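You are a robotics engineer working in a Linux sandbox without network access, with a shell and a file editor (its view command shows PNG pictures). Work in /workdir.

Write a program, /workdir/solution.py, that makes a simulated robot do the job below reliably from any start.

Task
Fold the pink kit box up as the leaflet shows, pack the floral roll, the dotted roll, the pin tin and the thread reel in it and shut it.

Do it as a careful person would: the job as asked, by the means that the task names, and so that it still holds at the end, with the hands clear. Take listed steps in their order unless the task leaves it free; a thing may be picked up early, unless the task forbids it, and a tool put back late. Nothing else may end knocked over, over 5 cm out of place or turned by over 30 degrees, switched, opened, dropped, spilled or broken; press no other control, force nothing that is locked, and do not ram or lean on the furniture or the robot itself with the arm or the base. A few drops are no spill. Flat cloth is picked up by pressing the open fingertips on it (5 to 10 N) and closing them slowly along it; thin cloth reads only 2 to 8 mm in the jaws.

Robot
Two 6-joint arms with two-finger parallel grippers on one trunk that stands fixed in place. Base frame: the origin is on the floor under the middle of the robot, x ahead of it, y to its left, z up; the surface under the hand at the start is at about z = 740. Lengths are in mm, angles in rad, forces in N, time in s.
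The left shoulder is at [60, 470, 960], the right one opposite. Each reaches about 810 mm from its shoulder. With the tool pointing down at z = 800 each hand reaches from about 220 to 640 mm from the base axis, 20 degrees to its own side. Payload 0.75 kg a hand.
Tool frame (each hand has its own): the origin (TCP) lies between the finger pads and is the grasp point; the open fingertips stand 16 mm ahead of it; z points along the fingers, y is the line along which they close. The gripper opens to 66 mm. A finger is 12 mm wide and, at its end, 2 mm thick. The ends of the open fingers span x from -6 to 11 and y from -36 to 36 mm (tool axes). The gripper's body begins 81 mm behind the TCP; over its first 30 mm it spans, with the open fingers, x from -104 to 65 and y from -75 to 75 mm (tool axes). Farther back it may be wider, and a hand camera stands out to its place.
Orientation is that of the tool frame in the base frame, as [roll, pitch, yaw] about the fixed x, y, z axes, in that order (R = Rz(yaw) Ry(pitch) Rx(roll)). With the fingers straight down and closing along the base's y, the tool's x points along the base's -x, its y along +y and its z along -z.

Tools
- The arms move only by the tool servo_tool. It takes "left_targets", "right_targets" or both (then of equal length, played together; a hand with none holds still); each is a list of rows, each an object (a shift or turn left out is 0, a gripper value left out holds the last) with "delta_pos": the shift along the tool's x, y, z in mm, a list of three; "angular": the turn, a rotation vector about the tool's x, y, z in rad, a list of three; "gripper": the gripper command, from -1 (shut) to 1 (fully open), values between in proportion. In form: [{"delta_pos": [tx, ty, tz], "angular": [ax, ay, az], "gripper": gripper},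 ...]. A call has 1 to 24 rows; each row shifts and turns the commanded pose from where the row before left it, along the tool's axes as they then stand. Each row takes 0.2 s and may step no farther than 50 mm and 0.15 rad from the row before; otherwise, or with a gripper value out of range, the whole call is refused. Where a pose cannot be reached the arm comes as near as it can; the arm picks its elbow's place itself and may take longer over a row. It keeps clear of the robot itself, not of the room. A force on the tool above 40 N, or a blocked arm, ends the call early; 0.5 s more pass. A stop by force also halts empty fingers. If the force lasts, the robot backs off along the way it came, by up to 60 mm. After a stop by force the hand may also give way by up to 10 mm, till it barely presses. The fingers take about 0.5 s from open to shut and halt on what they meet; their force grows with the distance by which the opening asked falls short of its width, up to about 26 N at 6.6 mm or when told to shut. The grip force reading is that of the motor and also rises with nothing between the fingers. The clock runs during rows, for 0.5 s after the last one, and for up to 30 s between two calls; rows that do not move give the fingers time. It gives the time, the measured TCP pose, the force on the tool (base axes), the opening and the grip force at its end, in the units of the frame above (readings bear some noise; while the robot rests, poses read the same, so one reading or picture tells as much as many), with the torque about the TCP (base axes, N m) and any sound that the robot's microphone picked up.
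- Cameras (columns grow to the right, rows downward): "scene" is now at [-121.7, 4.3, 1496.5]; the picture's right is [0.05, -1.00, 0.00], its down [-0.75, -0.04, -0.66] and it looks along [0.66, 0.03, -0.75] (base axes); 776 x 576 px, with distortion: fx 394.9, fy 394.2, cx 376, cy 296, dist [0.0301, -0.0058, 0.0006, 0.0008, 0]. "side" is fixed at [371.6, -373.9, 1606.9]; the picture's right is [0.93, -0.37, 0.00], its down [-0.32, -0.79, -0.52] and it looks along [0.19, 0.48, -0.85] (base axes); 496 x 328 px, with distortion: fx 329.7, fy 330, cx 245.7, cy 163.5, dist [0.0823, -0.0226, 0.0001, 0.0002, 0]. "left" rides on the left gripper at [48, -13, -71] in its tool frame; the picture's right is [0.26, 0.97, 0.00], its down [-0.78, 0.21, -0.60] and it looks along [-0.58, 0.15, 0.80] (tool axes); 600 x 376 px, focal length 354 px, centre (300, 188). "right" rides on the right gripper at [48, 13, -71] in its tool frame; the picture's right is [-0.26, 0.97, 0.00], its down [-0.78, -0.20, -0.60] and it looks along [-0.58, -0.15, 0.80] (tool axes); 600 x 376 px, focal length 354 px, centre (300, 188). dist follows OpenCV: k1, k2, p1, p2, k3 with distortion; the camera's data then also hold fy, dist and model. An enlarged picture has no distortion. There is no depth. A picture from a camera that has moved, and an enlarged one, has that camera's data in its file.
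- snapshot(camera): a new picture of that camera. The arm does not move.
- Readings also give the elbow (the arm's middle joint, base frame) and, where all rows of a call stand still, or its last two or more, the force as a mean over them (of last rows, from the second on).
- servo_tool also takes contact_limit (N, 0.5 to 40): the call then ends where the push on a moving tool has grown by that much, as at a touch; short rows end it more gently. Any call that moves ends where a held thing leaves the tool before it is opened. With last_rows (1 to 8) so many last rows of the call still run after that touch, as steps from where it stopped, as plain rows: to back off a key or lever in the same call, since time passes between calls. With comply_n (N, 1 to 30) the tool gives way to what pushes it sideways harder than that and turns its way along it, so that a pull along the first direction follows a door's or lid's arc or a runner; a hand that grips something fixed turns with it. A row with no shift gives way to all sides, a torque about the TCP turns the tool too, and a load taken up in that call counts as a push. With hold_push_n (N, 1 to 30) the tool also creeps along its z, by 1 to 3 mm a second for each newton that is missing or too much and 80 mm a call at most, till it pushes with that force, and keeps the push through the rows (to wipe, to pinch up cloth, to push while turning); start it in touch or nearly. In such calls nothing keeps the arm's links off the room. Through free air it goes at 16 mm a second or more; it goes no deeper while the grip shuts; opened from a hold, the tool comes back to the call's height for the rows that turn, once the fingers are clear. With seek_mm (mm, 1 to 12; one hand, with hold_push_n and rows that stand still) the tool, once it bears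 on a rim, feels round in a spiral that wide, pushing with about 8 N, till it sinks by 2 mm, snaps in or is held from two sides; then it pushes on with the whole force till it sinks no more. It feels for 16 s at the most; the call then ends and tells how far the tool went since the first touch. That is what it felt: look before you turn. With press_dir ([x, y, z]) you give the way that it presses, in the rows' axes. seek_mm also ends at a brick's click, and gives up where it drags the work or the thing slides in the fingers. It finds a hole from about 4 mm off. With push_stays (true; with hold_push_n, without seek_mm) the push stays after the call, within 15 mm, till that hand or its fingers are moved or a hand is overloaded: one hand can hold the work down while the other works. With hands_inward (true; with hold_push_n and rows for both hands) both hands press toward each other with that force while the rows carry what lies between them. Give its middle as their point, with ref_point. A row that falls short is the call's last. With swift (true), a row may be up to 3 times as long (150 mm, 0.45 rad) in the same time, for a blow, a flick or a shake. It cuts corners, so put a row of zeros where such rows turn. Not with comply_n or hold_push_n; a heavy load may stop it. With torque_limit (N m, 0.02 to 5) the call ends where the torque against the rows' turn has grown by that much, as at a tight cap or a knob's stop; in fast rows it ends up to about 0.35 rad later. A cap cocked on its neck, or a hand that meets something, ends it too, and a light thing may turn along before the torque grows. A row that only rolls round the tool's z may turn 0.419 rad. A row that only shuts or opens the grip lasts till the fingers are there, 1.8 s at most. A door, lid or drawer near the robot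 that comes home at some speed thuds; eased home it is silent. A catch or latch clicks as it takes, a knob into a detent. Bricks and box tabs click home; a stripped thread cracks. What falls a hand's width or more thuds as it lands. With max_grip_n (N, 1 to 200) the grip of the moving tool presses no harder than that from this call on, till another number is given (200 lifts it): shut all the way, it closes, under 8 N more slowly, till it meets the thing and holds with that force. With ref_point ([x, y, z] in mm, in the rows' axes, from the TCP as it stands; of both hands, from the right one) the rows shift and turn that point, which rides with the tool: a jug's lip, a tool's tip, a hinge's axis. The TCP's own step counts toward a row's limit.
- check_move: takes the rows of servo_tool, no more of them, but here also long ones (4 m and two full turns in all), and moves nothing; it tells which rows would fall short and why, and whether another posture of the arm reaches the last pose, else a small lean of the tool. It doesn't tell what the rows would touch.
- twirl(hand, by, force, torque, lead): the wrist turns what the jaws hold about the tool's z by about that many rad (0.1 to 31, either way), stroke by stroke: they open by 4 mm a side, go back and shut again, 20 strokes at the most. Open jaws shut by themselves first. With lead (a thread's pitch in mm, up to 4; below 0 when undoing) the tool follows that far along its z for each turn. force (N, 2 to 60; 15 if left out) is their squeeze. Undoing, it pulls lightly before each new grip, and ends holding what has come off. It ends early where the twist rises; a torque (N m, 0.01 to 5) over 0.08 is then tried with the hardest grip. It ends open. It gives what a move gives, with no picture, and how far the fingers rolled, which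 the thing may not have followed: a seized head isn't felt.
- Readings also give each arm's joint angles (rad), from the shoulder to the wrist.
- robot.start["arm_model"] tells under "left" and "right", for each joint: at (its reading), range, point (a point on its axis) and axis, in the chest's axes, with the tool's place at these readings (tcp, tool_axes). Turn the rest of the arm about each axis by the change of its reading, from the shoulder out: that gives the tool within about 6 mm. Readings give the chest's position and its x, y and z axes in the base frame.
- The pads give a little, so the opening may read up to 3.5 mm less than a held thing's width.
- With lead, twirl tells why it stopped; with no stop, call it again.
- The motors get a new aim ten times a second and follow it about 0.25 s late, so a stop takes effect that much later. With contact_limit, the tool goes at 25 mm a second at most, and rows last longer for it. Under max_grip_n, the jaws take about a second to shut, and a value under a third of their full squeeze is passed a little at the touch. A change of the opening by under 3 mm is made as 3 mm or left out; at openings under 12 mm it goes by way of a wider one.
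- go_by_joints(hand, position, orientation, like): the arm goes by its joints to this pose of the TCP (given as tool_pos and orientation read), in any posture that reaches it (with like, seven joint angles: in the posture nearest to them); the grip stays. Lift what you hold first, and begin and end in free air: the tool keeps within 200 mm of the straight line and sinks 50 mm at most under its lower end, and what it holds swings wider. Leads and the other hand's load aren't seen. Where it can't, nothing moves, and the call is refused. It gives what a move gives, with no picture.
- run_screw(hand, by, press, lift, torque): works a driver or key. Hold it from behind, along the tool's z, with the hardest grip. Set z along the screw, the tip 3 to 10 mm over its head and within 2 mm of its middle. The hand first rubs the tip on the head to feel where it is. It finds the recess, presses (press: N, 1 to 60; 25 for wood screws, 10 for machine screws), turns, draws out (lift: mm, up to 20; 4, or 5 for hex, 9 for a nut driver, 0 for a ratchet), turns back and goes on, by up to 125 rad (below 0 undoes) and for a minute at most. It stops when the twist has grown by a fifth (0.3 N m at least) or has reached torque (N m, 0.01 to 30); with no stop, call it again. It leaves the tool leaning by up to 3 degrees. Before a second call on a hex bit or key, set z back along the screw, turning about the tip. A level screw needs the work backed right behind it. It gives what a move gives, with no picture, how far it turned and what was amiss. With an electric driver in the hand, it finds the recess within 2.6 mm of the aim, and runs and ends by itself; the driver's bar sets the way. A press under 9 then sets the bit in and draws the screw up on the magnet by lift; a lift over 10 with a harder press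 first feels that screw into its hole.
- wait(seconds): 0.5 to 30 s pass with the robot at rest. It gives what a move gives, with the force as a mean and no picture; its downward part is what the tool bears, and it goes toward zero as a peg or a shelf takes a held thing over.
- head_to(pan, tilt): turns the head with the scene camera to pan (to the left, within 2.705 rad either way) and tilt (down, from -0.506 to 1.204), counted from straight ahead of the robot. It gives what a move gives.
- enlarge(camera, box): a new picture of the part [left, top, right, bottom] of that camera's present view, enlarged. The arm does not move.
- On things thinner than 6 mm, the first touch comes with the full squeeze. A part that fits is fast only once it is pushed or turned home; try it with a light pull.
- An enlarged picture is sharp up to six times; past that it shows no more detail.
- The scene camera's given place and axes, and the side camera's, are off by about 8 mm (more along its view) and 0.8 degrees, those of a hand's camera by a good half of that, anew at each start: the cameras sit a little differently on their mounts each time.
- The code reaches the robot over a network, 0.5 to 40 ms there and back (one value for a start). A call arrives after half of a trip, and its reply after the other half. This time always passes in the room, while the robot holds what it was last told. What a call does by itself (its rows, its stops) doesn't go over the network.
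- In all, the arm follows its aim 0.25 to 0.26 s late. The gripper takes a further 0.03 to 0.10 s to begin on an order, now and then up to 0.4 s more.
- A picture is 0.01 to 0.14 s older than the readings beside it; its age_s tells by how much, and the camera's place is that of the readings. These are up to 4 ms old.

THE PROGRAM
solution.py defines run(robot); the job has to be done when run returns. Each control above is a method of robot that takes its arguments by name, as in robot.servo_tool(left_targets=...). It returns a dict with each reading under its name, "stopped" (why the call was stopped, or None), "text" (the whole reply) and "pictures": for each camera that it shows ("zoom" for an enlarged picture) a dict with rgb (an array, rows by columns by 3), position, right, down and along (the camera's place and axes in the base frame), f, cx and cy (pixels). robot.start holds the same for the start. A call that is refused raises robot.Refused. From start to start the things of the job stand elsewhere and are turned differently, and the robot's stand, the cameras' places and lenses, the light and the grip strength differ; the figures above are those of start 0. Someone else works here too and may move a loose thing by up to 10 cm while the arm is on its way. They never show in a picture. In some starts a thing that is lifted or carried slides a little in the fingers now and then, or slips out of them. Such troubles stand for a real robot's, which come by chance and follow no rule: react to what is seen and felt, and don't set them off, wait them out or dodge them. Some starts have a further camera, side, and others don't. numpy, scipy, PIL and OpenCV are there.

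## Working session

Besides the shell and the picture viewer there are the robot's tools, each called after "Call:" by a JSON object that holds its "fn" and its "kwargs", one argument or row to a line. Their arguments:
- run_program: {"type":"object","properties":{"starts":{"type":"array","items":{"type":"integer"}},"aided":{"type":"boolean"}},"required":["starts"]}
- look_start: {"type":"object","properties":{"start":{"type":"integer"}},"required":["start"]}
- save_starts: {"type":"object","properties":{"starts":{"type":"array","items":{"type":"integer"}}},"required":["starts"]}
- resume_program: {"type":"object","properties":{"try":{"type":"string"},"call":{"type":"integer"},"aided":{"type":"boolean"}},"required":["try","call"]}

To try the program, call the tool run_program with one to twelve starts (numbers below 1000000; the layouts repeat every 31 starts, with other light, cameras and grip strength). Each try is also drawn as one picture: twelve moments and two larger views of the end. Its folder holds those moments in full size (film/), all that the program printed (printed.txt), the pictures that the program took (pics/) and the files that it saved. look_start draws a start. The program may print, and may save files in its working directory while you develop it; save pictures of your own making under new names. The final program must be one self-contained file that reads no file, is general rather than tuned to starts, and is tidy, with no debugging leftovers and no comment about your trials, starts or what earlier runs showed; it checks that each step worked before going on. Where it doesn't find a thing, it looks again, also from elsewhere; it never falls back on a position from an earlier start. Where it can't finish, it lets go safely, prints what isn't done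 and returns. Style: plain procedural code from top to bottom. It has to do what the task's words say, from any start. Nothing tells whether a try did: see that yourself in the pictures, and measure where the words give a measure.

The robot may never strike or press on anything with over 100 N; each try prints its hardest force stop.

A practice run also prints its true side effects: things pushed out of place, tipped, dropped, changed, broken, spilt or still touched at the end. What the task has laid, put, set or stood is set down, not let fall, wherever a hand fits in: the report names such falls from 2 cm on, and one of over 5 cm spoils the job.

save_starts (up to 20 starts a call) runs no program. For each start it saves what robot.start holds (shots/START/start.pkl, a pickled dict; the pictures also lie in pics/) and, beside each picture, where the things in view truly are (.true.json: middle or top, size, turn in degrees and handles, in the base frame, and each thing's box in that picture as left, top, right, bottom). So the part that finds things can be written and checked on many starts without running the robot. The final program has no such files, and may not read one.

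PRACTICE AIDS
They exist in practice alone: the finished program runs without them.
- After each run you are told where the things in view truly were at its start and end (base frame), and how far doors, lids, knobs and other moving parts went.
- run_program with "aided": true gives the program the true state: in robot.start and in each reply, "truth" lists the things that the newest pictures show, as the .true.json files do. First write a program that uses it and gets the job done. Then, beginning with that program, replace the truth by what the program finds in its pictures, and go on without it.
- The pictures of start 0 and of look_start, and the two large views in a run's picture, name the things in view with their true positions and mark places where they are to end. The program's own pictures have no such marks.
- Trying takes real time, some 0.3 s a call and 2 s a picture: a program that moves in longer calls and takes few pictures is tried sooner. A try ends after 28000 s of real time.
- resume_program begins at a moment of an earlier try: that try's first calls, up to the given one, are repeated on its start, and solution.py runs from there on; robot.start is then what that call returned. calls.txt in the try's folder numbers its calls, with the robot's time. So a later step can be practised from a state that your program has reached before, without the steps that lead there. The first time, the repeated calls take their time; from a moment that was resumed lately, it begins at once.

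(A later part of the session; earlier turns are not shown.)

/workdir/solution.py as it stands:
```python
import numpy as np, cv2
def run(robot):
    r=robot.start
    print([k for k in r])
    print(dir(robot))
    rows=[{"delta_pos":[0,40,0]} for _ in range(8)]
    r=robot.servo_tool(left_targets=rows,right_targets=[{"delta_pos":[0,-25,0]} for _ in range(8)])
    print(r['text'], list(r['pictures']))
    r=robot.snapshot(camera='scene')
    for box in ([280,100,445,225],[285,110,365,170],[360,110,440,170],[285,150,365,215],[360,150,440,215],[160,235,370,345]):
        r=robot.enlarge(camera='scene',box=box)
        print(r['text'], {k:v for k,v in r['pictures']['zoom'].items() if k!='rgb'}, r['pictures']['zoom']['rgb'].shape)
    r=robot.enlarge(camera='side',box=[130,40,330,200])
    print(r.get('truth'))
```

```bash
cd /workdir; ls -R runs/003_start0; cut -c1-600 runs/003_start0/printed.txt; cat runs/003_start0/calls.txt
```

```text
runs/003_start0:
calls.txt
film
film.png
pics
printed.txt
solution.py

runs/003_start0/film:
00_0s.png
01_0s.png
02_0s.png
03_2s.png
04_2s.png
05_2s.png
06_2s.png
07_2s.png
08_2s.png
09_3s.png
10_3s.png
11_3s.png

runs/003_start0/pics:
000_left.json
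000_left.png
000_right.json
000_right.png
000_scene.json
000_scene.png
000_side.json
000_side.png
002_scene.json
002_scene.png
003_zoom.json
003_zoom.png
004_zoom.json
004_zoom.png
005_zoom.json
005_zoom.png
006_zoom.json
006_zoom.png
007_zoom.json
007_zoom.png
008_zoom.json
008_zoom.png
009_zoom.json
009_zoom.png
['stopped', 'text', 'clock', 'left_tool_pos', 'left_orientation', 'left_force', 'left_ft_torque', 'left_opening', 'left_gripper_force', 'left_joint angles', 'left_elbow', 'right_tool_pos', 'right_orientation', 'right_force', 'right_ft_torque', 'right_opening', 'right_gripper_force', 'right_joint angles', 'right_elbow', 'chest position', 'chest axes', 'head pan, tilt', 'truth', 'pictures', 'arm_model']
['Refused', '__class__', '__copy__', '__deepcopy__', '__delattr__', '__dict__', '__dir__', '__doc__', '__eq__', '__firstlineno__', '__format__', '__ge__', '__getattr__', '__getattribute__', '__getstate__', '__gt__', '__hash__', '__init__', '__init_subclass__', '__le__', '__lt__', '__module__', '__ne__', '__new__', '__reduce__', '__reduce_ex__', '__repr__', '__setattr__', '__sizeof__', '__static_attributes__', '__str__', '__subclasshook__', '__weakref__', '_answer', '_n', 'start']
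clock: 2.2
left_tool_pos: [413.0, 539.9, 999.4]
left_orientation: [-3.135, -0.023, -3.14]
left_force: [-5.3, -1.4, -1.8]
left_ft_torque: [0.01, -0.06, 0.07]
left_opening: 66.1
left_gripper_force: 0.0
left_joint angles: [-0.195, 0.037, 0.0, 1.731, 0.002, 1.398, -0.195]
left_elbow: [129.2, 484.0, 1258.0]
right_tool_pos: [323.7, -341.6, 1001.8]
right_orientation: [-3.135, -0.015, -3.136]
right_force: [3.7, 3.1, 0.6]
right_ft_torque: [0.04, 0.04, -0.06]
right_opening: 66.1
right_gripper_force: 0.1
right_joint angles: [0.452, -0.183, 0.0, 1.97, 0.002, 1.374, 0.447]
right_elbow: [64.1, -468.1, 1266.1]
left joints allow a turn about the tool's z of: [2.793, -3.142]
right joints allow a turn about the tool's z of: [2.618, -3.491]
chest position: [0.1, -0.0, 960.3]
chest axes: [[1.0, 0.0, 0.0], [0.0, 1.0, 0.0], [0.0, 0.0, 1.0]]
head pan, tilt: [0.051, 0.845] []
4.65 times; it has an f, cx and cy of its own {'position': array([-121.7,    4.3, 1496.5]), 'right': array([ 0.0506, -0.9987,  0.    ]), 'down': array([-0.7463, -0.0378, -0.6645]), 'along': array([ 0.6636,  0.0336, -0.7473]), 'f': 1835.4, 'cx': 450.8, 'cy': 907.2, 'age_s': 0.034} (577, 776, 3)
9.70 times; it has an f, cx and cy of its own {'position': array([-121.7,    4.3, 1496.5]), 'right': array([ 0.0506, -0.9987,  0.    ]), 'down': array([-0.7463, -0.0378, -0.6645]), 'along': array([ 0.6636,  0.0336, -0.7473]), 'f': 3832.5, 'cx': 881.2, 'cy': 1798.2, 'age_s': 0.027} (577, 776, 3)
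9.70 times; it has an f, cx and cy of its own {'position': array([-121.7,    4.3, 1496.5]), 'right': array([ 0.0506, -0.9987,  0.    ]), 'down': array([-0.7463, -0.0378, -0.6645]), 'along': array([ 0.6636,  0.0336, -0.7473]), 'f': 3832.5, 'cx': 156.1, 'cy': 1798.2, 'age_s': 0.044} (577, 776, 3)
8.91 times; it has an f, cx and cy of its own {'position': array([-121.7,    4.3, 1496.5]), 'right': array([ 0.0506, -0.9987,  0.    ]), 'down': array([-0.7463, -0.0378, -0.6645]), 'along': array([ 0.6636,  0.0336, -0.7473]), 'f': 3517.6, 'cx': 841.4, 'cy': 1298.7, 'age_s': 0.047} (577, 776, 3)
8.91 times; it has an f, cx and cy of its own {'position': array([-121.7,    4.3, 1496.5]), 'right': array([ 0.0506, -0.9987,  0.    ]), 'down': array([-0.7463, -0.0378, -0.6645]), 'along': array([ 0.6636,  0.0336, -0.7473]), 'f': 3517.6, 'cx': 174.8, 'cy': 1298.7, 'age_s': 0.031} (577, 776, 3)
3.72 times; it has an f, cx and cy of its own {'position': array([-121.7,    4.3, 1496.5]), 'right': array([ 0.0506, -0.9987,  0.    ]), 'down': array([-0.7463, -0.0378, -0.6645]), 'along': array([ 0.6636,  0.0336, -0.7473]), 'f': 1469.8, 'cx': 798.2, 'cy': 310.9, 'age_s': 0.024} (577, 776, 3)
[{'name': 'pink kit box', 'centre': [550.0, 267.0, 741.0], 'size': [203.0, 153.0, 3.0], 'yaw': 4.0, 'tilt': 0, 'foot_top_z': [740.0, 743.0]}, {'name': 'floral roll', 'centre': [587.0, -66.0, 754.0], 'size': [36.0, 100.0, 28.0], 'yaw': -55.0, 'tilt': 0, 'foot_top_z': [740.0, 768.0]}, {'name': 'pink kit box inside', 'top': [550.0, 269.0, 743.0], 'size': [176.0, 116.0], 'yaw': 4.0}, {'name': 'dotted roll', 'centre': [597.0, -192.0, 754.0], 'size': [36.0, 100.0, 28.0], 'yaw': -45.0, 'tilt': 0, 'foot_top_z': [740.0, 768.0]}, {'name': 'pin tin', 'centre': [416.0, -183.0, 750.0], 'size': [40.0, 58.0,
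1 2.2 s servo_tool
2 2.2 s snapshot
3 2.3 s enlarge
4 2.3 s enlarge
5 2.4 s enlarge
6 2.5 s enlarge
7 2.5 s enlarge
8 2.6 s enlarge
9 2.6 s enlarge
```

View /workdir/runs/003_start0/pics/003_zoom.png

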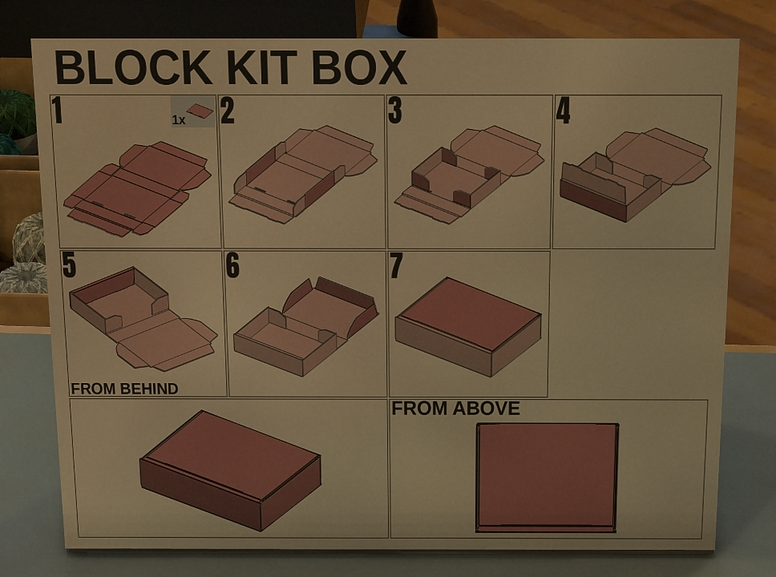

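View /workdir/runs/003_start0/pics/008_zoom.png

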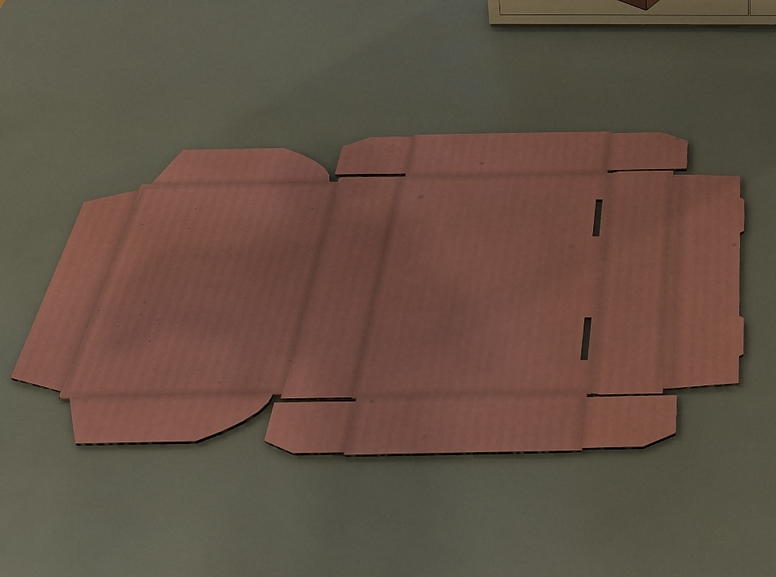

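View /workdir/runs/003_start0/film.png

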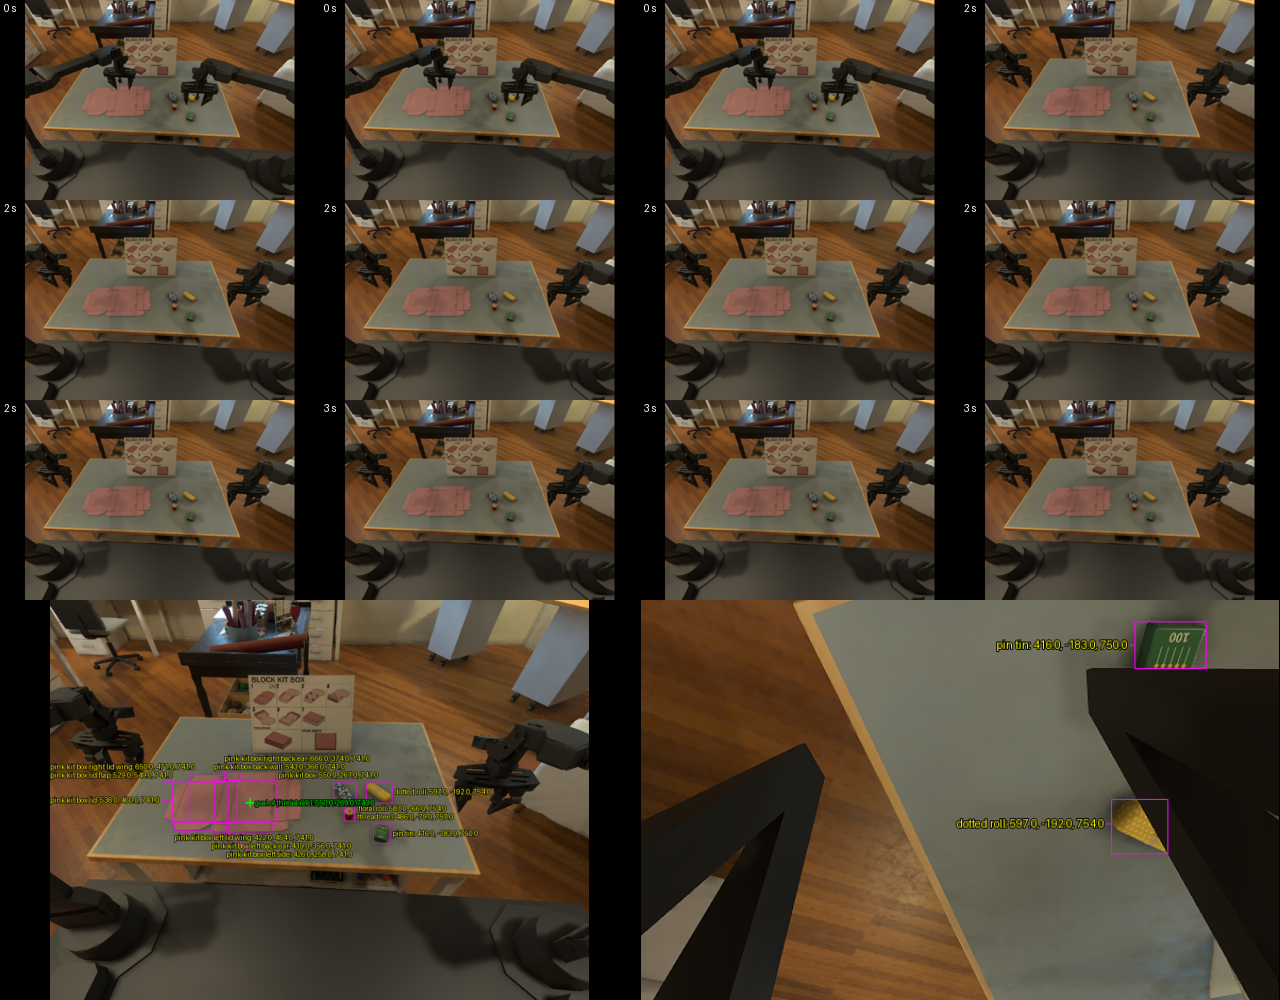

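```bash
cd /workdir; python3 -c "
import cv2,numpy as np
p='runs/003_start0/pics/'
ims=[cv2.imread(p+f'00{i}_zoom.png') for i in (4,5,6,7)]
m=np.vstack([np.hstack(ims[:2]),np.hstack(ims[2:])]).astype(float)*1.6
cv2.imwrite('m.png',np.clip(m,0,255).astype('uint8'))
"
```

```text
(no output)
```

View /workdir/m.png

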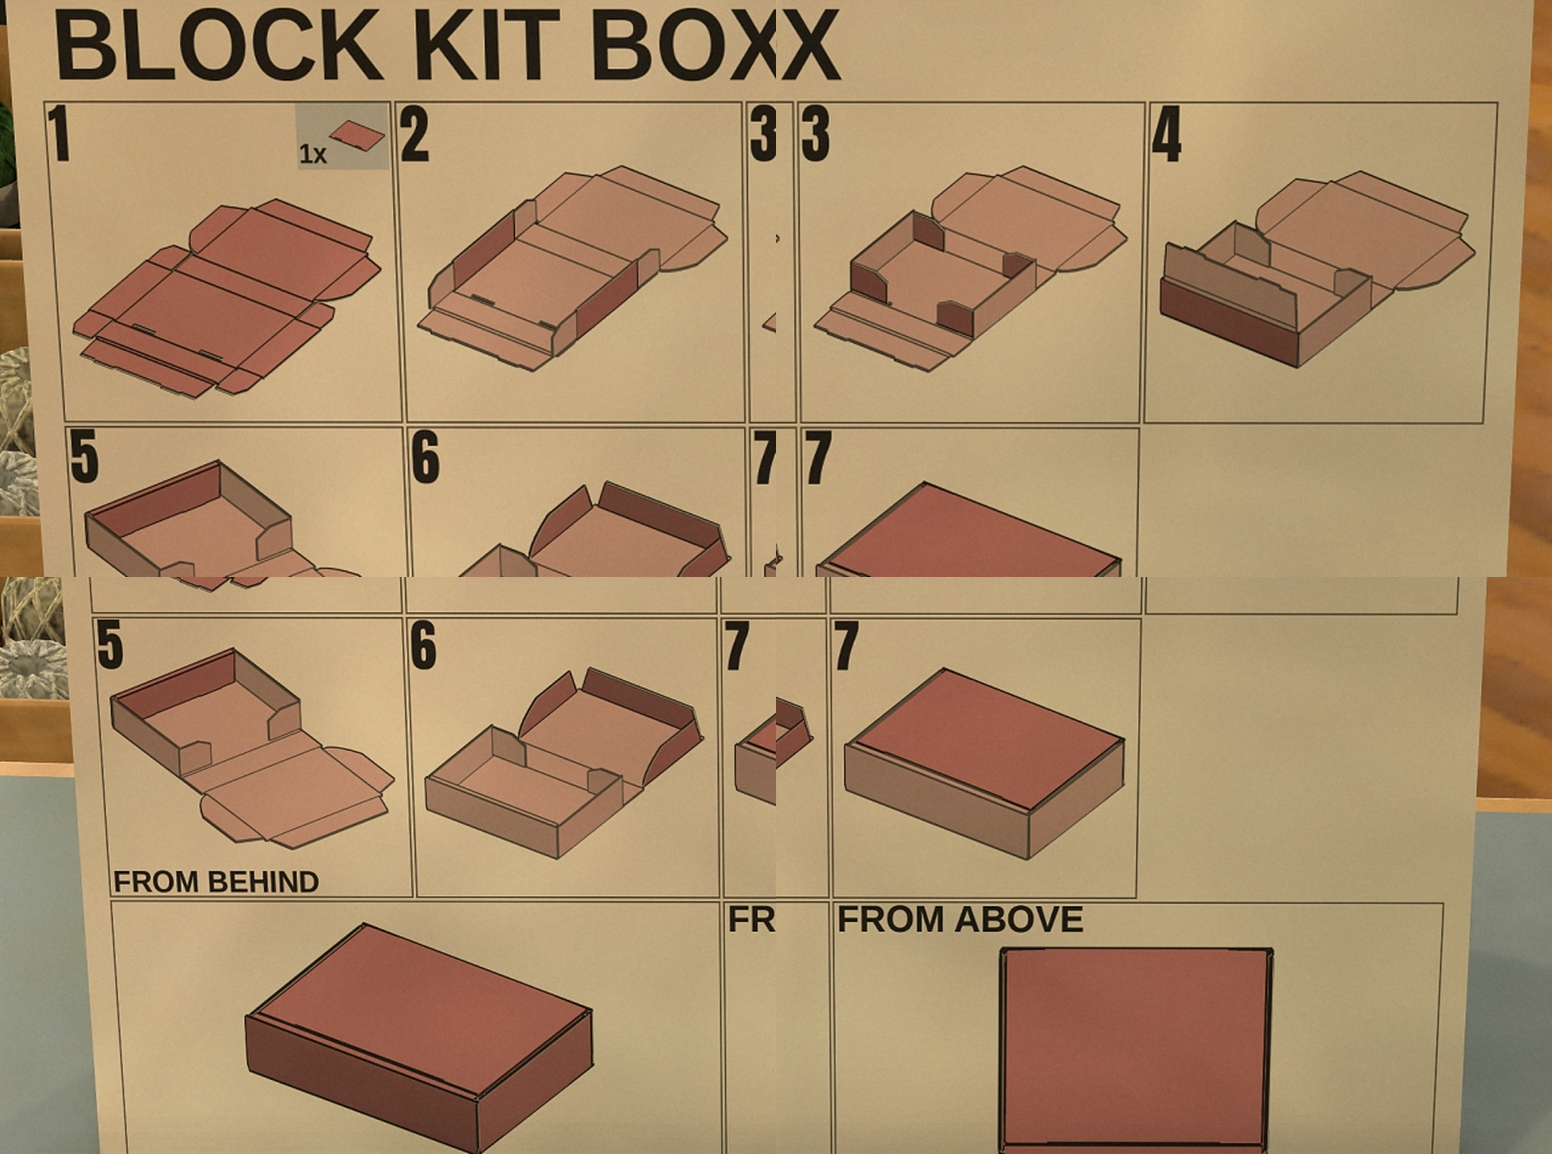

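```bash
cd /workdir; pip list 2>/dev/null | head -40; cat > geo.py <<'EOF'
import json,pickle,glob,numpy as np,collections
acc=collections.defaultdict(list)
for s in range(31):
    th={}
    for f in glob.glob(f'shots/{s}/pics/*.true.json'):
        for t in json.load(open(f))['things']: th[t['name']]=t
    b=th['pink kit box']; c=np.array(b['centre'][:2]); a=np.radians(b['yaw'])
    R=np.array([[np.cos(a),np.sin(a)],[-np.sin(a),np.cos(a)]])
    for n,t in th.items():
        if 'pivot' in t:
            acc[n].append(np.r_[R@(np.array(t['pivot'][:2])-c),R@(np.array(t['centre'][:2])-c), R@(np.array(t['handles'][0][:2])-c) if 'handles' in t else [0,0]])
for n,v in acc.items(): print(n[13:].ljust(18),len(v),np.round(np.mean(v,0),1),np.round(np.std(v,0),1))
EOF
python3 geo.py
cat > rect.py <<'EOF'
import json,cv2,numpy as np
p='runs/003_start0/pics/008_zoom'
c=json.load(open(p+'.json')); im=cv2.imread(p+'.png')
S=3; u=np.arange(-170,170,1/S); v=np.arange(320,-200,-1/S)
V,U=np.meshgrid(v,u); a=np.radians(4); U=-U
X=np.stack([550+U*np.cos(a)-V*np.sin(a),267+U*np.sin(a)+V*np.cos(a),743+0*U],-1)-c['position']
z=X@c['along']; px=X@c['right']/z*c['f']+c['cx']; py=X@c['down']/z*c['f']+c['cy']
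o=cv2.remap(im,px.astype('f4'),py.astype('f4'),cv2.INTER_CUBIC)
cv2.imwrite('m.png',np.clip(o*1.6,0,255).astype('uint8'))
EOF
python3 rect.py
```

```text
left side          30 [-1.015e+02  1.000e-01 -1.241e+02  1.000e-01  0.000e+00  0.000e+00] [0.5 0.6 0.3 0.7 0.  0. ]
left front ear     25 [-124.6  -73.1 -124.  -101.6 -114.8 -123.9] [0.5 0.7 0.7 0.6 0.8 0.6]
left back ear      29 [-124.7   73.3 -123.8   98.7 -114.7  117.7] [0.5 0.6 0.6 0.7 0.7 0.6]
front wall         30 [  0.1 -76.6  -0.  -99.3   0.    0. ] [0.6 0.5 0.7 0.3 0.  0. ]
wall top           28 [-1.000e-01 -1.216e+02 -0.000e+00 -1.251e+02  0.000e+00  0.000e+00] [0.9 0.4 0.8 0.4 0.  0. ]
inner wall         25 [-0.000e+00 -1.283e+02  1.000e-01 -1.505e+02 -0.000e+00 -1.646e+02] [0.8 0.4 0.9 0.4 1.1 0.4]
back wall          30 [ 0.1 76.5  0.  99.2  0.   0. ] [0.4 0.5 0.5 0.4 0.  0. ]
left lid wing      13 [ -97.2  193.4 -114.1  196.2 -126.   206.2] [0.9 0.5 0.8 0.6 1.1 0.6]
right side         28 [ 1.016e+02 -1.000e-01  1.243e+02 -1.000e-01  0.000e+00  0.000e+00] [0.5 0.7 0.5 0.8 0.  0. ]
lid                14 [  0.3 121.4   0.2 193.2   0.    0. ] [0.6 0.3 1.  0.3 0.  0. ]
right front ear    19 [ 124.6  -73.2  124.  -101.8  119.7 -124.1] [0.6 0.9 0.7 1.  0.8 0.8]
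right back ear     21 [124.8  73.1 124.2  98.6 119.9 117.5] [0.5 0.7 0.5 0.9 0.6 0.8]
lid flap           3 [ -0.8 264.7  -1.2 282.7  -1.1 293.4] [0.4 0.4 0.4 0.2 0.3 0.4]
right lid wing     8 [ 97.3 193.  114.2 196.  126.1 206.1] [1.  0.7 1.  0.7 1.1 0.9]
```

View /workdir/m.png

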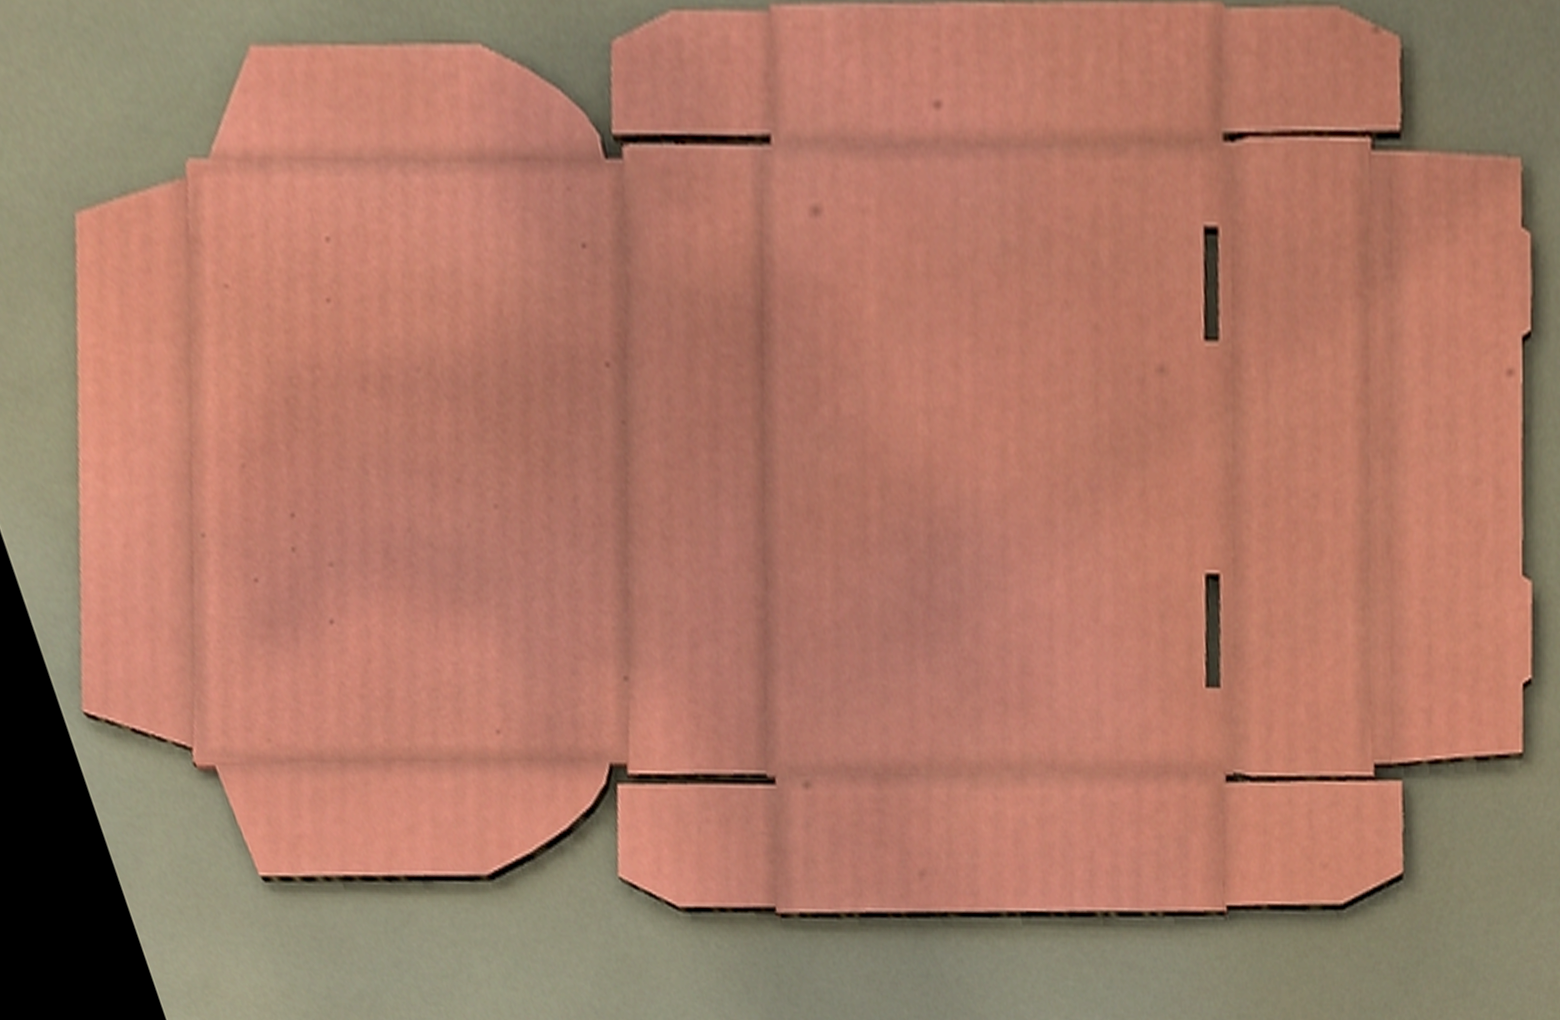

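```bash
mkdir -p /workdir/dev; cd /workdir/dev; cat > lib0.py <<'EOF'
import numpy as np, cv2, pickle
from scipy.spatial.transform import Rotation as Rot
np.set_printoptions(precision=1,suppress=True,linewidth=160)
def rd(r,h):
    return np.array(r[h+'_tool_pos'],float), Rot.from_euler('xyz',r[h+'_orientation']).as_matrix()
def down(yaw,tilt=0,tdir=0):
    R=Rot.from_euler('z',yaw,degrees=True).as_matrix()@np.diag([-1.,1,-1])
    a=np.radians(tdir)
    return Rot.from_rotvec(np.radians(tilt)*np.array([np.sin(a),-np.cos(a),0])).as_matrix()@R
def rows_to(p,R,p1,R1,step=45,astep=0.14,grip=None,n=None):
    w=Rot.from_matrix(R.T@R1).as_rotvec(); d=np.array(p1)-p
    n=n or max(1,int(np.ceil(max(np.linalg.norm(d)/step,np.linalg.norm(w)/astep))))
    out=[]
    for i in range(n):
        row={'delta_pos':(R.T@d/n).tolist(),'angular':(w/n).tolist()}
        if grip is not None: row['gripper']=grip
        out.append(row); R=R@Rot.from_rotvec(w/n).as_matrix()
    return out
EOF
cat > e1.py <<'EOF'
def run(robot):
    r=robot.start; log=[]
    h='left'
    def go(h,p1,R1,grip=None,**k):
        nonlocal r
        p,R=rd(r,h); rows=rows_to(p,R,p1,R1,grip=grip,**k)
        for i in range(0,len(rows),24): r=robot.servo_tool(**{h+'_targets':rows[i:i+24]})
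        p,R=rd(r,h)
        print(h,'err',p-p1,np.degrees(Rot.from_matrix(R@R1.T).as_rotvec()),r[h+'_force'],r['stopped'],r['clock'])
    # anchoring test
    for d in (60,-60,60,-60,0,0,2,2,2,2,-2,-2,-2,-2,-2,-2):
        r=robot.servo_tool(left_targets=[{'delta_pos':[0,d/2,0]}]*2); print(d,r['left_tool_pos'],r['left_force'])
    for d in (0,2,2,2,2,-2,-2,-2,-2,-2,-2):
        r=robot.servo_tool(left_targets=[{'delta_pos':[0,0,d/2]}]*2); print('z',d,r['left_tool_pos'],r['left_force'])
    go('right',[330,-330,1000],down(0))
    for yaw,tilt,td,g in ((0,0,0,1),(0,0,0,-1),(90,0,0,-1),(0,60,-90,1),(90,60,-90,1)):
        go('left',[380,150,960],down(yaw,tilt,td),grip=g)
        c=r['pictures'].get('scene') or robot.start['pictures']['scene']
        X=np.array([380,150+(70 if tilt else 0),1020 if not tilt else 990])-c['position']; z=X@c['along']; u=X@c['right']/z*c['f']+c['cx']; v=X@c['down']/z*c['f']+c['cy']
        robot.enlarge(camera='scene',box=[int(u-90),int(v-67),int(u+90),int(v+67)])
        robot.snapshot(camera='left')
    print(r['text'])
EOF
cat lib0.py e1.py > ../solution.py
```

```text
(no output)
```

Call:
{"fn": "run_program", "kwargs": {
  "starts": [18]
}}

```text
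start 18: the program ran to its end; ended at 38 s after 43 calls; force stops 0; side effects: none; picture: runs/004_start18/film.png
truly, at the start (base frame, mm): pink kit box middle [384.0, 213.0, 741.0], turned 9.0 degrees; floral roll middle [419.0, -18.0, 754.0], turned -70.0 degrees; pink kit box inside top [383.0, 214.0, 743.0], turned 9.0 degrees; dotted roll middle [469.0, -130.0, 754.0], turned -56.0 degrees; pin tin middle [337.0, -97.0, 750.0], turned -97.0 degrees; thread reel middle [272.0, -6.0, 757.0], turned -178.0 degrees; pink kit box left front ear middle [276.0, 94.0, 741.0], turned to -0.0 degrees (shut 90.0, open 0.0); pink kit box left side middle [261.0, 194.0, 741.0], turned to 0.0 degrees (shut 90.0, open 0.0); pink kit box front wall middle [398.0, 114.0, 741.0], turned to -0.0 degrees (shut 90.0, open 0.0); pink kit box wall top middle [402.0, 89.0, 741.0], turned to -0.0 degrees (shut 90.0, open 0.0); pink kit box inner wall middle [406.0, 64.0, 741.0], turned to 0.0 degrees (shut 90.0, open 0.0); pink kit box left back ear middle [246.0, 292.0, 741.0], turned to 0.0 degrees (shut 90.0, open 0.0); pink kit box back wall middle [369.0, 311.0, 741.0], turned to -0.0 degrees (shut 90.0, open 0.0); pink kit box right front ear middle [521.0, 130.0, 741.0], turned to -0.0 degrees (shut 90.0, open 0.0); pink kit box right side middle [506.0, 231.0, 741.0], turned to 0.0 degrees (shut 90.0, open 0.0); pink kit box right back ear middle [492.0, 329.0, 741.0], turned to 0.0 degrees (shut 90.0, open 0.0)
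truly, at the end (base frame, mm): pink kit box middle [384.0, 213.0, 741.0], turned 9.0 degrees; floral roll middle [419.0, -18.0, 754.0], turned -70.0 degrees; pink kit box inside top [383.0, 214.0, 743.0], turned 9.0 degrees; dotted roll middle [469.0, -130.0, 754.0], turned -56.0 degrees; pin tin middle [337.0, -97.0, 750.0], turned -97.0 degrees; thread reel middle [272.0, -6.0, 757.0], turned -178.0 degrees; pink kit box front wall middle [398.0, 114.0, 741.0], turned to -0.0 degrees (shut 90.0, open 0.0); pink kit box wall top middle [402.0, 89.0, 741.0], turned to -0.0 degrees (shut 90.0, open 0.0); pink kit box inner wall middle [406.0, 64.0, 741.0], turned to 0.0 degrees (shut 90.0, open 0.0); pink kit box left front ear middle [276.0, 94.0, 741.0], turned to -0.0 degrees (shut 90.0, open 0.0); pink kit box left side middle [261.0, 194.0, 741.0], turned to 0.0 degrees (shut 90.0, open 0.0); pink kit box right front ear middle [521.0, 130.0, 741.0], turned to -0.0 degrees (shut 90.0, open 0.0); pink kit box right side middle [506.0, 231.0, 741.0], turned to 0.0 degrees (shut 90.0, open 0.0); pink kit box back wall middle [369.0, 311.0, 741.0], turned to -0.0 degrees (shut 90.0, open 0.0); pink kit box left back ear middle [246.0, 292.0, 741.0], turned to 0.0 degrees (shut 90.0, open 0.0); pink kit box right back ear middle [492.0, 329.0, 741.0], turned to 0.0 degrees (shut 90.0, open 0.0)
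truly, parts that move: pink kit box left front ear turns from 90 (shut) to 0 (open) degrees: -0 at the start, -0 to -0 on the way, -0 at the end; pink kit box left side turns from 90 (shut) to 0 (open) degrees: 0 at the start, 0 to 0 on the way, 0 at the end; pink kit box front wall turns from 90 (shut) to 0 (open) degrees: -0 at the start, -0 to -0 on the way, -0 at the end; pink kit box wall top turns from 90 (shut) to 0 (open) degrees: -0 at the start, -0 to -0 on the way, -0 at the end; pink kit box inner wall turns from 90 (shut) to 0 (open) degrees: 0 at the start, 0 to 0 on the way, 0 at the end; pink kit box left back ear turns from 90 (shut) to 0 (open) degrees: 0 at the start, 0 to 0 on the way, 0 at the end; pink kit box back wall turns from 90 (shut) to 0 (open) degrees: -0 at the start, -0 to -0 on the way, -0 at the end; pink kit box right front ear turns from 90 (shut) to 0 (open) degrees: -0 at the start, -0 to -0 on the way, -0 at the end
60 [322.0, 204.8, 1011.2] [4.1, -4.2, 0.8]
-60 [319.9, 150.0, 1012.0] [-3.0, 4.4, -1.6]
60 [322.4, 204.2, 1009.6] [3.5, -5.2, 0.6]
-60 [320.0, 151.1, 1010.5] [-3.0, 4.7, -1.9]
0 [320.5, 150.3, 1010.8] [-3.8, 5.3, -2.4]
0 [320.5, 150.3, 1010.8] [-3.3, 5.1, -2.2]
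2 [320.4, 150.5, 1010.9] [-2.2, 3.1, -1.3]
2 [320.4, 150.5, 1010.9] [0.9, -1.5, 1.3]
2 [320.5, 151.3, 1010.0] [3.0, -4.2, 1.4]
2 [320.7, 153.2, 1008.1] [3.5, -6.0, 1.3]
-2 [320.6, 153.3, 1008.1] [1.5, -1.5, -0.7]
-2 [320.5, 153.4, 1008.0] [-2.4, 2.8, -2.3]
-2 [321.3, 152.3, 1010.0] [-2.1, 3.7, -1.4]
-2 [321.4, 150.6, 1011.4] [-3.6, 4.5, -2.0]
-2 [320.8, 148.8, 1012.1] [-3.8, 5.8, -1.9]
-2 [321.3, 146.7, 1011.6] [-3.3, 4.8, -2.1]
z 0 [321.3, 146.7, 1011.7] [-4.0, 5.0, -2.3]
z 2 [321.7, 146.2, 1011.6] [-1.4, 2.7, 0.6]
z 2 [322.3, 145.3, 1010.6] [0.6, 0.7, 1.7]
z 2 [322.9, 144.4, 1010.5] [0.7, 0.1, 1.8]
z 2 [322.6, 144.3, 1008.5] [1.0, 0.2, 1.9]
z -2 [322.7, 144.3, 1008.2] [0.3, -1.2, 1.3]
z -2 [321.7, 145.4, 1008.2] [-1.8, 3.4, -0.9]
z -2 [321.0, 146.0, 1008.4] [-2.0, 4.0, -2.7]
z -2 [321.0, 146.2, 1009.7] [-2.5, 3.7, -2.3]
z -2 [320.8, 146.1, 1012.0] [-2.1, 3.6, -2.5]
z -2 [321.1, 145.8, 1013.7] [-2.6, 3.8, -2.3]
right err [ 2.2  2.3 -0.7] [ 0.4 -0.3 -0. ] [3.6, 2.9, 1.1] None 26.1
left err [-3.9 -0.5  2.8] [0.1 0.  0.4] [-5.0, 4.3, -0.9] None 27.1
left err [ 0.  -1.1 -0.1] [-0.4  0.1 -0.6] [-5.7, 4.3, -0.8] None 28.3
left err [ 3.1 -1.  -0.1] [-0.1 -0.5 -0.3] [-0.3, 0.1, -0.1] None 31.5
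left err [-2.   0.6 -0.1] [0.2 0.3 0.5] [-3.8, 1.3, 0.9] None 34.6
left err [-0.2 -0.4  0.5] [-0.4 -0.2 -0.5] [-4.1, 1.2, -0.1] None 37.8
clock: 37.8
left_tool_pos: [379.8, 149.6, 960.5]
left_orientation: [-3.135, -1.054, -1.586]
left_force: [-4.1, 1.2, -0.1]
left_ft_torque: [-0.01, -0.06, 0.0]
left_opening: 65.9
left_gripper_force: 0.0
left_joint angles: [0.428, 0.194, 0.0, 2.037, 1.356, 0.948, 1.089]
left_elbow: [166.1, 422.0, 1243.0]
right_tool_pos: [331.1, -328.1, 999.3]
right_orientation: [3.134, 0.004, -3.14]
right_force: [5.1, 2.9, 1.4]
right_ft_torque: [0.03, -0.07, -0.01]
right_opening: 65.9
right_gripper_force: 0.0
right_joint angles: [0.48, -0.155, 0.0, 1.951, 0.005, 1.34, 0.475]
right_elbow: [71.0, -463.9, 1266.1]
left joints allow a turn about the tool's z of: [4.014, -1.92]
chest position: [0.0, 0.1, 960.1]
chest axes: [[1.0, 0.0, 0.0], [0.0, 1.0, 0.0], [0.0, 0.0, 1.0]]
head pan, tilt: [0.185, 0.969]
```

```bash
cd /workdir; ls runs/004_start18/pics | grep png | tr '\n' ' '; cat > dev/mont.py <<'EOF'
import sys,cv2,numpy as np
def mont(files,cols,w,gain=1.4,out='/workdir/m.png'):
    ims=[]
    for f in files:
        im=cv2.imread(f) if isinstance(f,str) else f
        im=cv2.resize(im,(w,int(im.shape[0]*w/im.shape[1])),interpolation=cv2.INTER_AREA)
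        im=(255*(im/255.)**(1/gain)).astype('uint8')
        if isinstance(f,str): cv2.putText(im,f.split('/')[-1][:-4],(3,14),0,0.5,(0,255,255),1)
        ims.append(im)
    rows=[]
    for i in range(0,len(ims),cols):
        g=ims[i:i+cols]; h=max(x.shape[0] for x in g)
        g=[np.pad(x,((0,h-x.shape[0]),(0,0),(0,0))) for x in g]+[np.zeros((h,w,3),'uint8')]*(cols-len(g))
        rows.append(np.hstack(g))
    cv2.imwrite(out,np.vstack(rows))
if __name__=='__main__':
    mont(sys.argv[3:],int(sys.argv[1]),int(sys.argv[2]))
EOF
python3 dev/mont.py 3 520 runs/004_start18/pics/*zoom.png $(ls runs/004_start18/pics/*left.png | sed -n 2,5p)
```

```text
000_left.png 000_right.png 000_scene.png 000_side.png 034_zoom.png 035_left.png 038_zoom.png 039_left.png 041_zoom.png 042_left.png 045_zoom.png 046_left.png 048_zoom.png 049_left.png 
```

View /workdir/m.png

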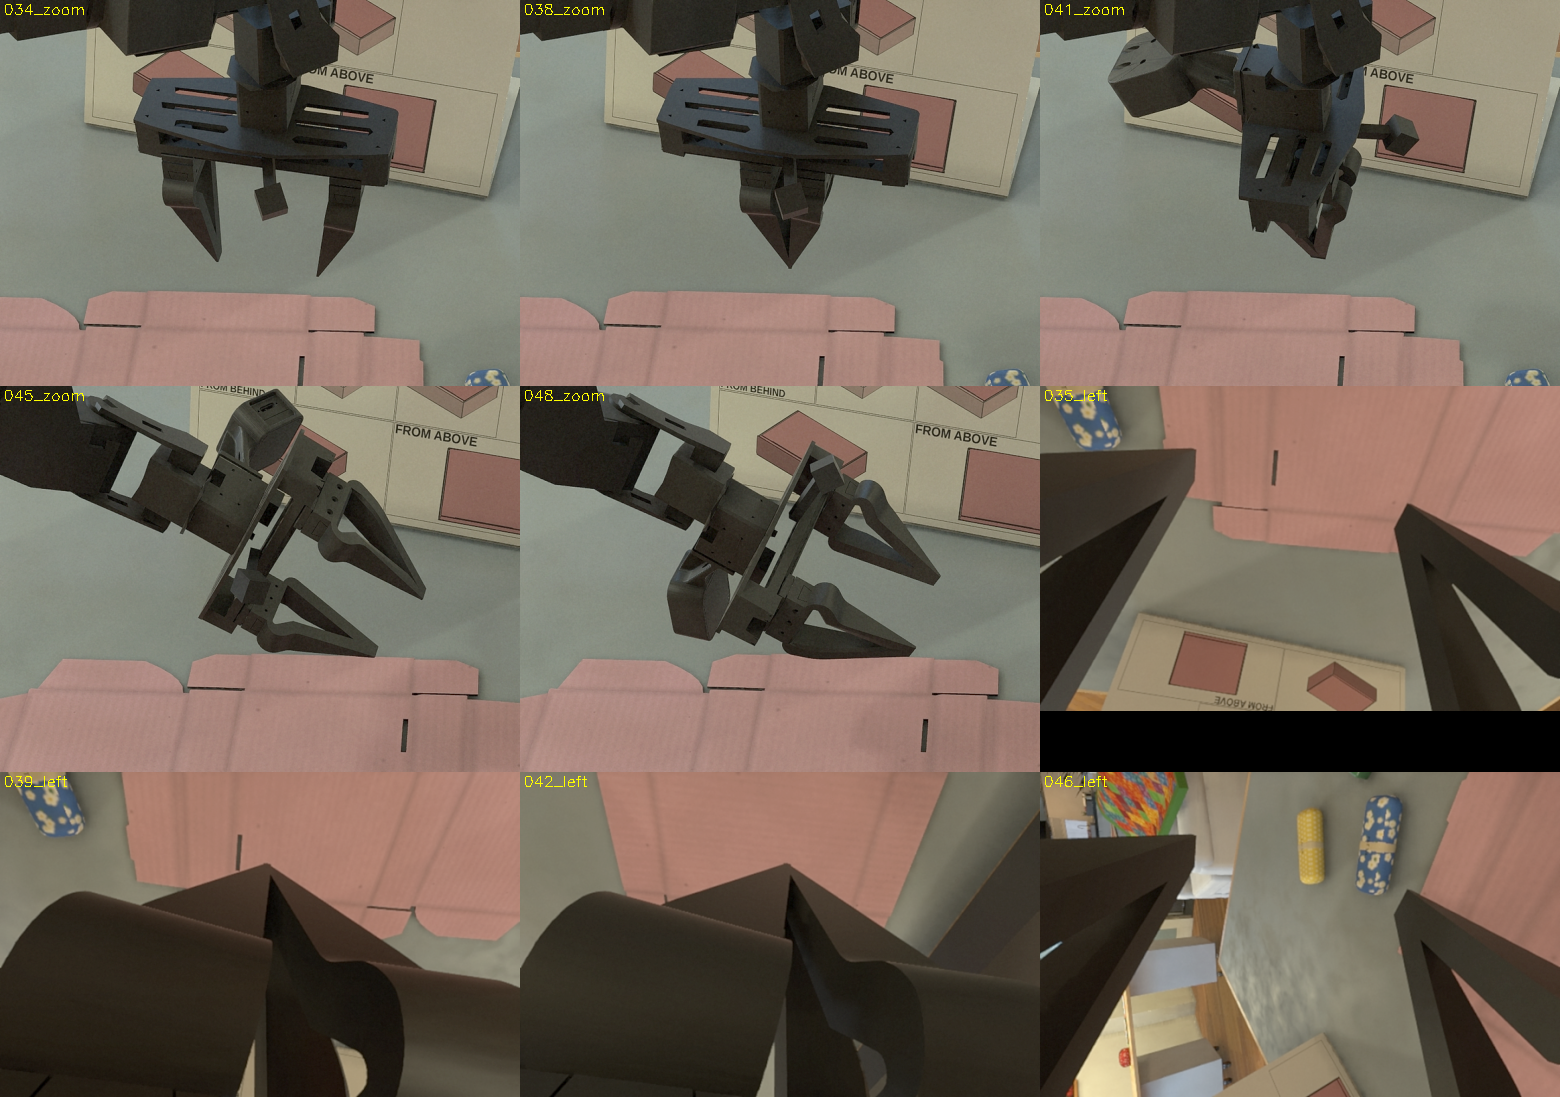

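```bash
cd /workdir; python3 - <<'EOF'
import sys; sys.path.insert(0,'dev')
from mont import *
import pickle
from scipy.spatial.transform import Rotation as Rot
mont([f'shots/{s}/pics/000_left.png' for s in range(1,7)]+[f'shots/{s}/pics/000_right.png' for s in range(1,4)],3,500)
for s in range(4):
    d=pickle.load(open(f'shots/{s}/start.pkl','rb'))
    for h in ('left','right'):
        R=Rot.from_euler('xyz',d[h+'_orientation']).as_matrix(); c=d['pictures'][h]
        print(s,h,np.round(R.T@(c['position']-d[h+'_tool_pos']),1),np.round(R.T@c['right'],3),np.round(R.T@c['along'],3),c['f'],c['cx'],c['cy'],c['rgb'].shape,c.get('dist'), d['pictures']['scene']['f'],d['pictures']['scene']['position'],d['pictures']['scene']['rgb'].shape)
EOF
cd dev; cat > e2.py <<'EOF'
def run(robot):
    r=robot.start; log=[]
    def go(h,p1,R1,grip=None,**k):
        nonlocal r
        p,R=rd(r,h); rows=rows_to(p,R,p1,R1,grip=grip,**k)
        for i in range(0,len(rows),24): r=robot.servo_tool(**{h+'_targets':rows[i:i+24]})
    def shot(h):
        s=robot.snapshot(camera=h)
        log.append((h,{k:v for k,v in r.items() if k!='pictures'},s['pictures'][h]))
    go('right',[330,-330,1000],down(0))
    rng=np.random.default_rng(1)
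    for yaw in (0,40,80,120,80,30,-20,-60,-100,-140,-90,-40):
        for k in range(3):
            tilt=rng.uniform(0,40); td=rng.uniform(-150,30)
            R=down(yaw,tilt,td)
            tgt=np.array([rng.uniform(300,460),rng.uniform(100,380),743])
            al=R@np.array([-0.45,0.15,0.88]); cam=tgt-al*rng.uniform(190,260)
            p=cam-R@np.array([48,-13,-71]); p[2]=max(p[2],810)
            go('left',p,R); shot('left')
    pickle.dump((robot.start['arm_model'],log),open('log.pkl','wb'))
EOF
cat lib0.py e2.py > ../solution.py
```

```text
0 left [ 48.3 -12.9 -71.1] [0.257 0.967 0.   ] [-0.576  0.153  0.803] 354.0 300.0 188.0 (376, 600, 3) None 394.9 [-121.7    4.3 1496.5] (576, 776, 3)
0 right [ 47.1  13.5 -70.8] [-0.254  0.967  0.002] [-0.576 -0.153  0.803] 354.0 300.0 188.0 (376, 600, 3) None 394.9 [-121.7    4.3 1496.5] (576, 776, 3)
1 left [ 48.1 -12.8 -70.7] [0.259 0.966 0.   ] [-0.577  0.155  0.802] 354.0 300.0 188.0 (376, 600, 3) None 319.6 [-124.2  -10.4 1493.6] (576, 776, 3)
1 right [ 46.9  13.5 -70.6] [-0.253  0.967 -0.002] [-0.577 -0.149  0.803] 354.0 300.0 188.0 (376, 600, 3) None 319.6 [-124.2  -10.4 1493.6] (576, 776, 3)
2 left [ 50.6 -13.4 -69.3] [ 0.256  0.967 -0.   ] [-0.575  0.153  0.804] 354.0 300.0 188.0 (376, 600, 3) None 323.6 [-143.2   13.4 1474.5] (576, 776, 3)
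2 right [ 47.2  13.5 -70.4] [-0.256  0.967  0.001] [-0.576 -0.153  0.803] 354.0 300.0 188.0 (376, 600, 3) None 323.6 [-143.2   13.4 1474.5] (576, 776, 3)
3 left [ 48.3 -12.9 -70.7] [ 0.257  0.966 -0.   ] [-0.576  0.153  0.803] 354.0 300.0 188.0 (376, 600, 3) None 360.2 [-125.3   22.8 1495.5] (576, 776, 3)
3 right [ 46.8  13.7 -70.5] [-0.256  0.967  0.   ] [-0.576 -0.153  0.803] 354.0 300.0 188.0 (376, 600, 3) None 360.2 [-125.3   22.8 1495.5] (576, 776, 3)
```

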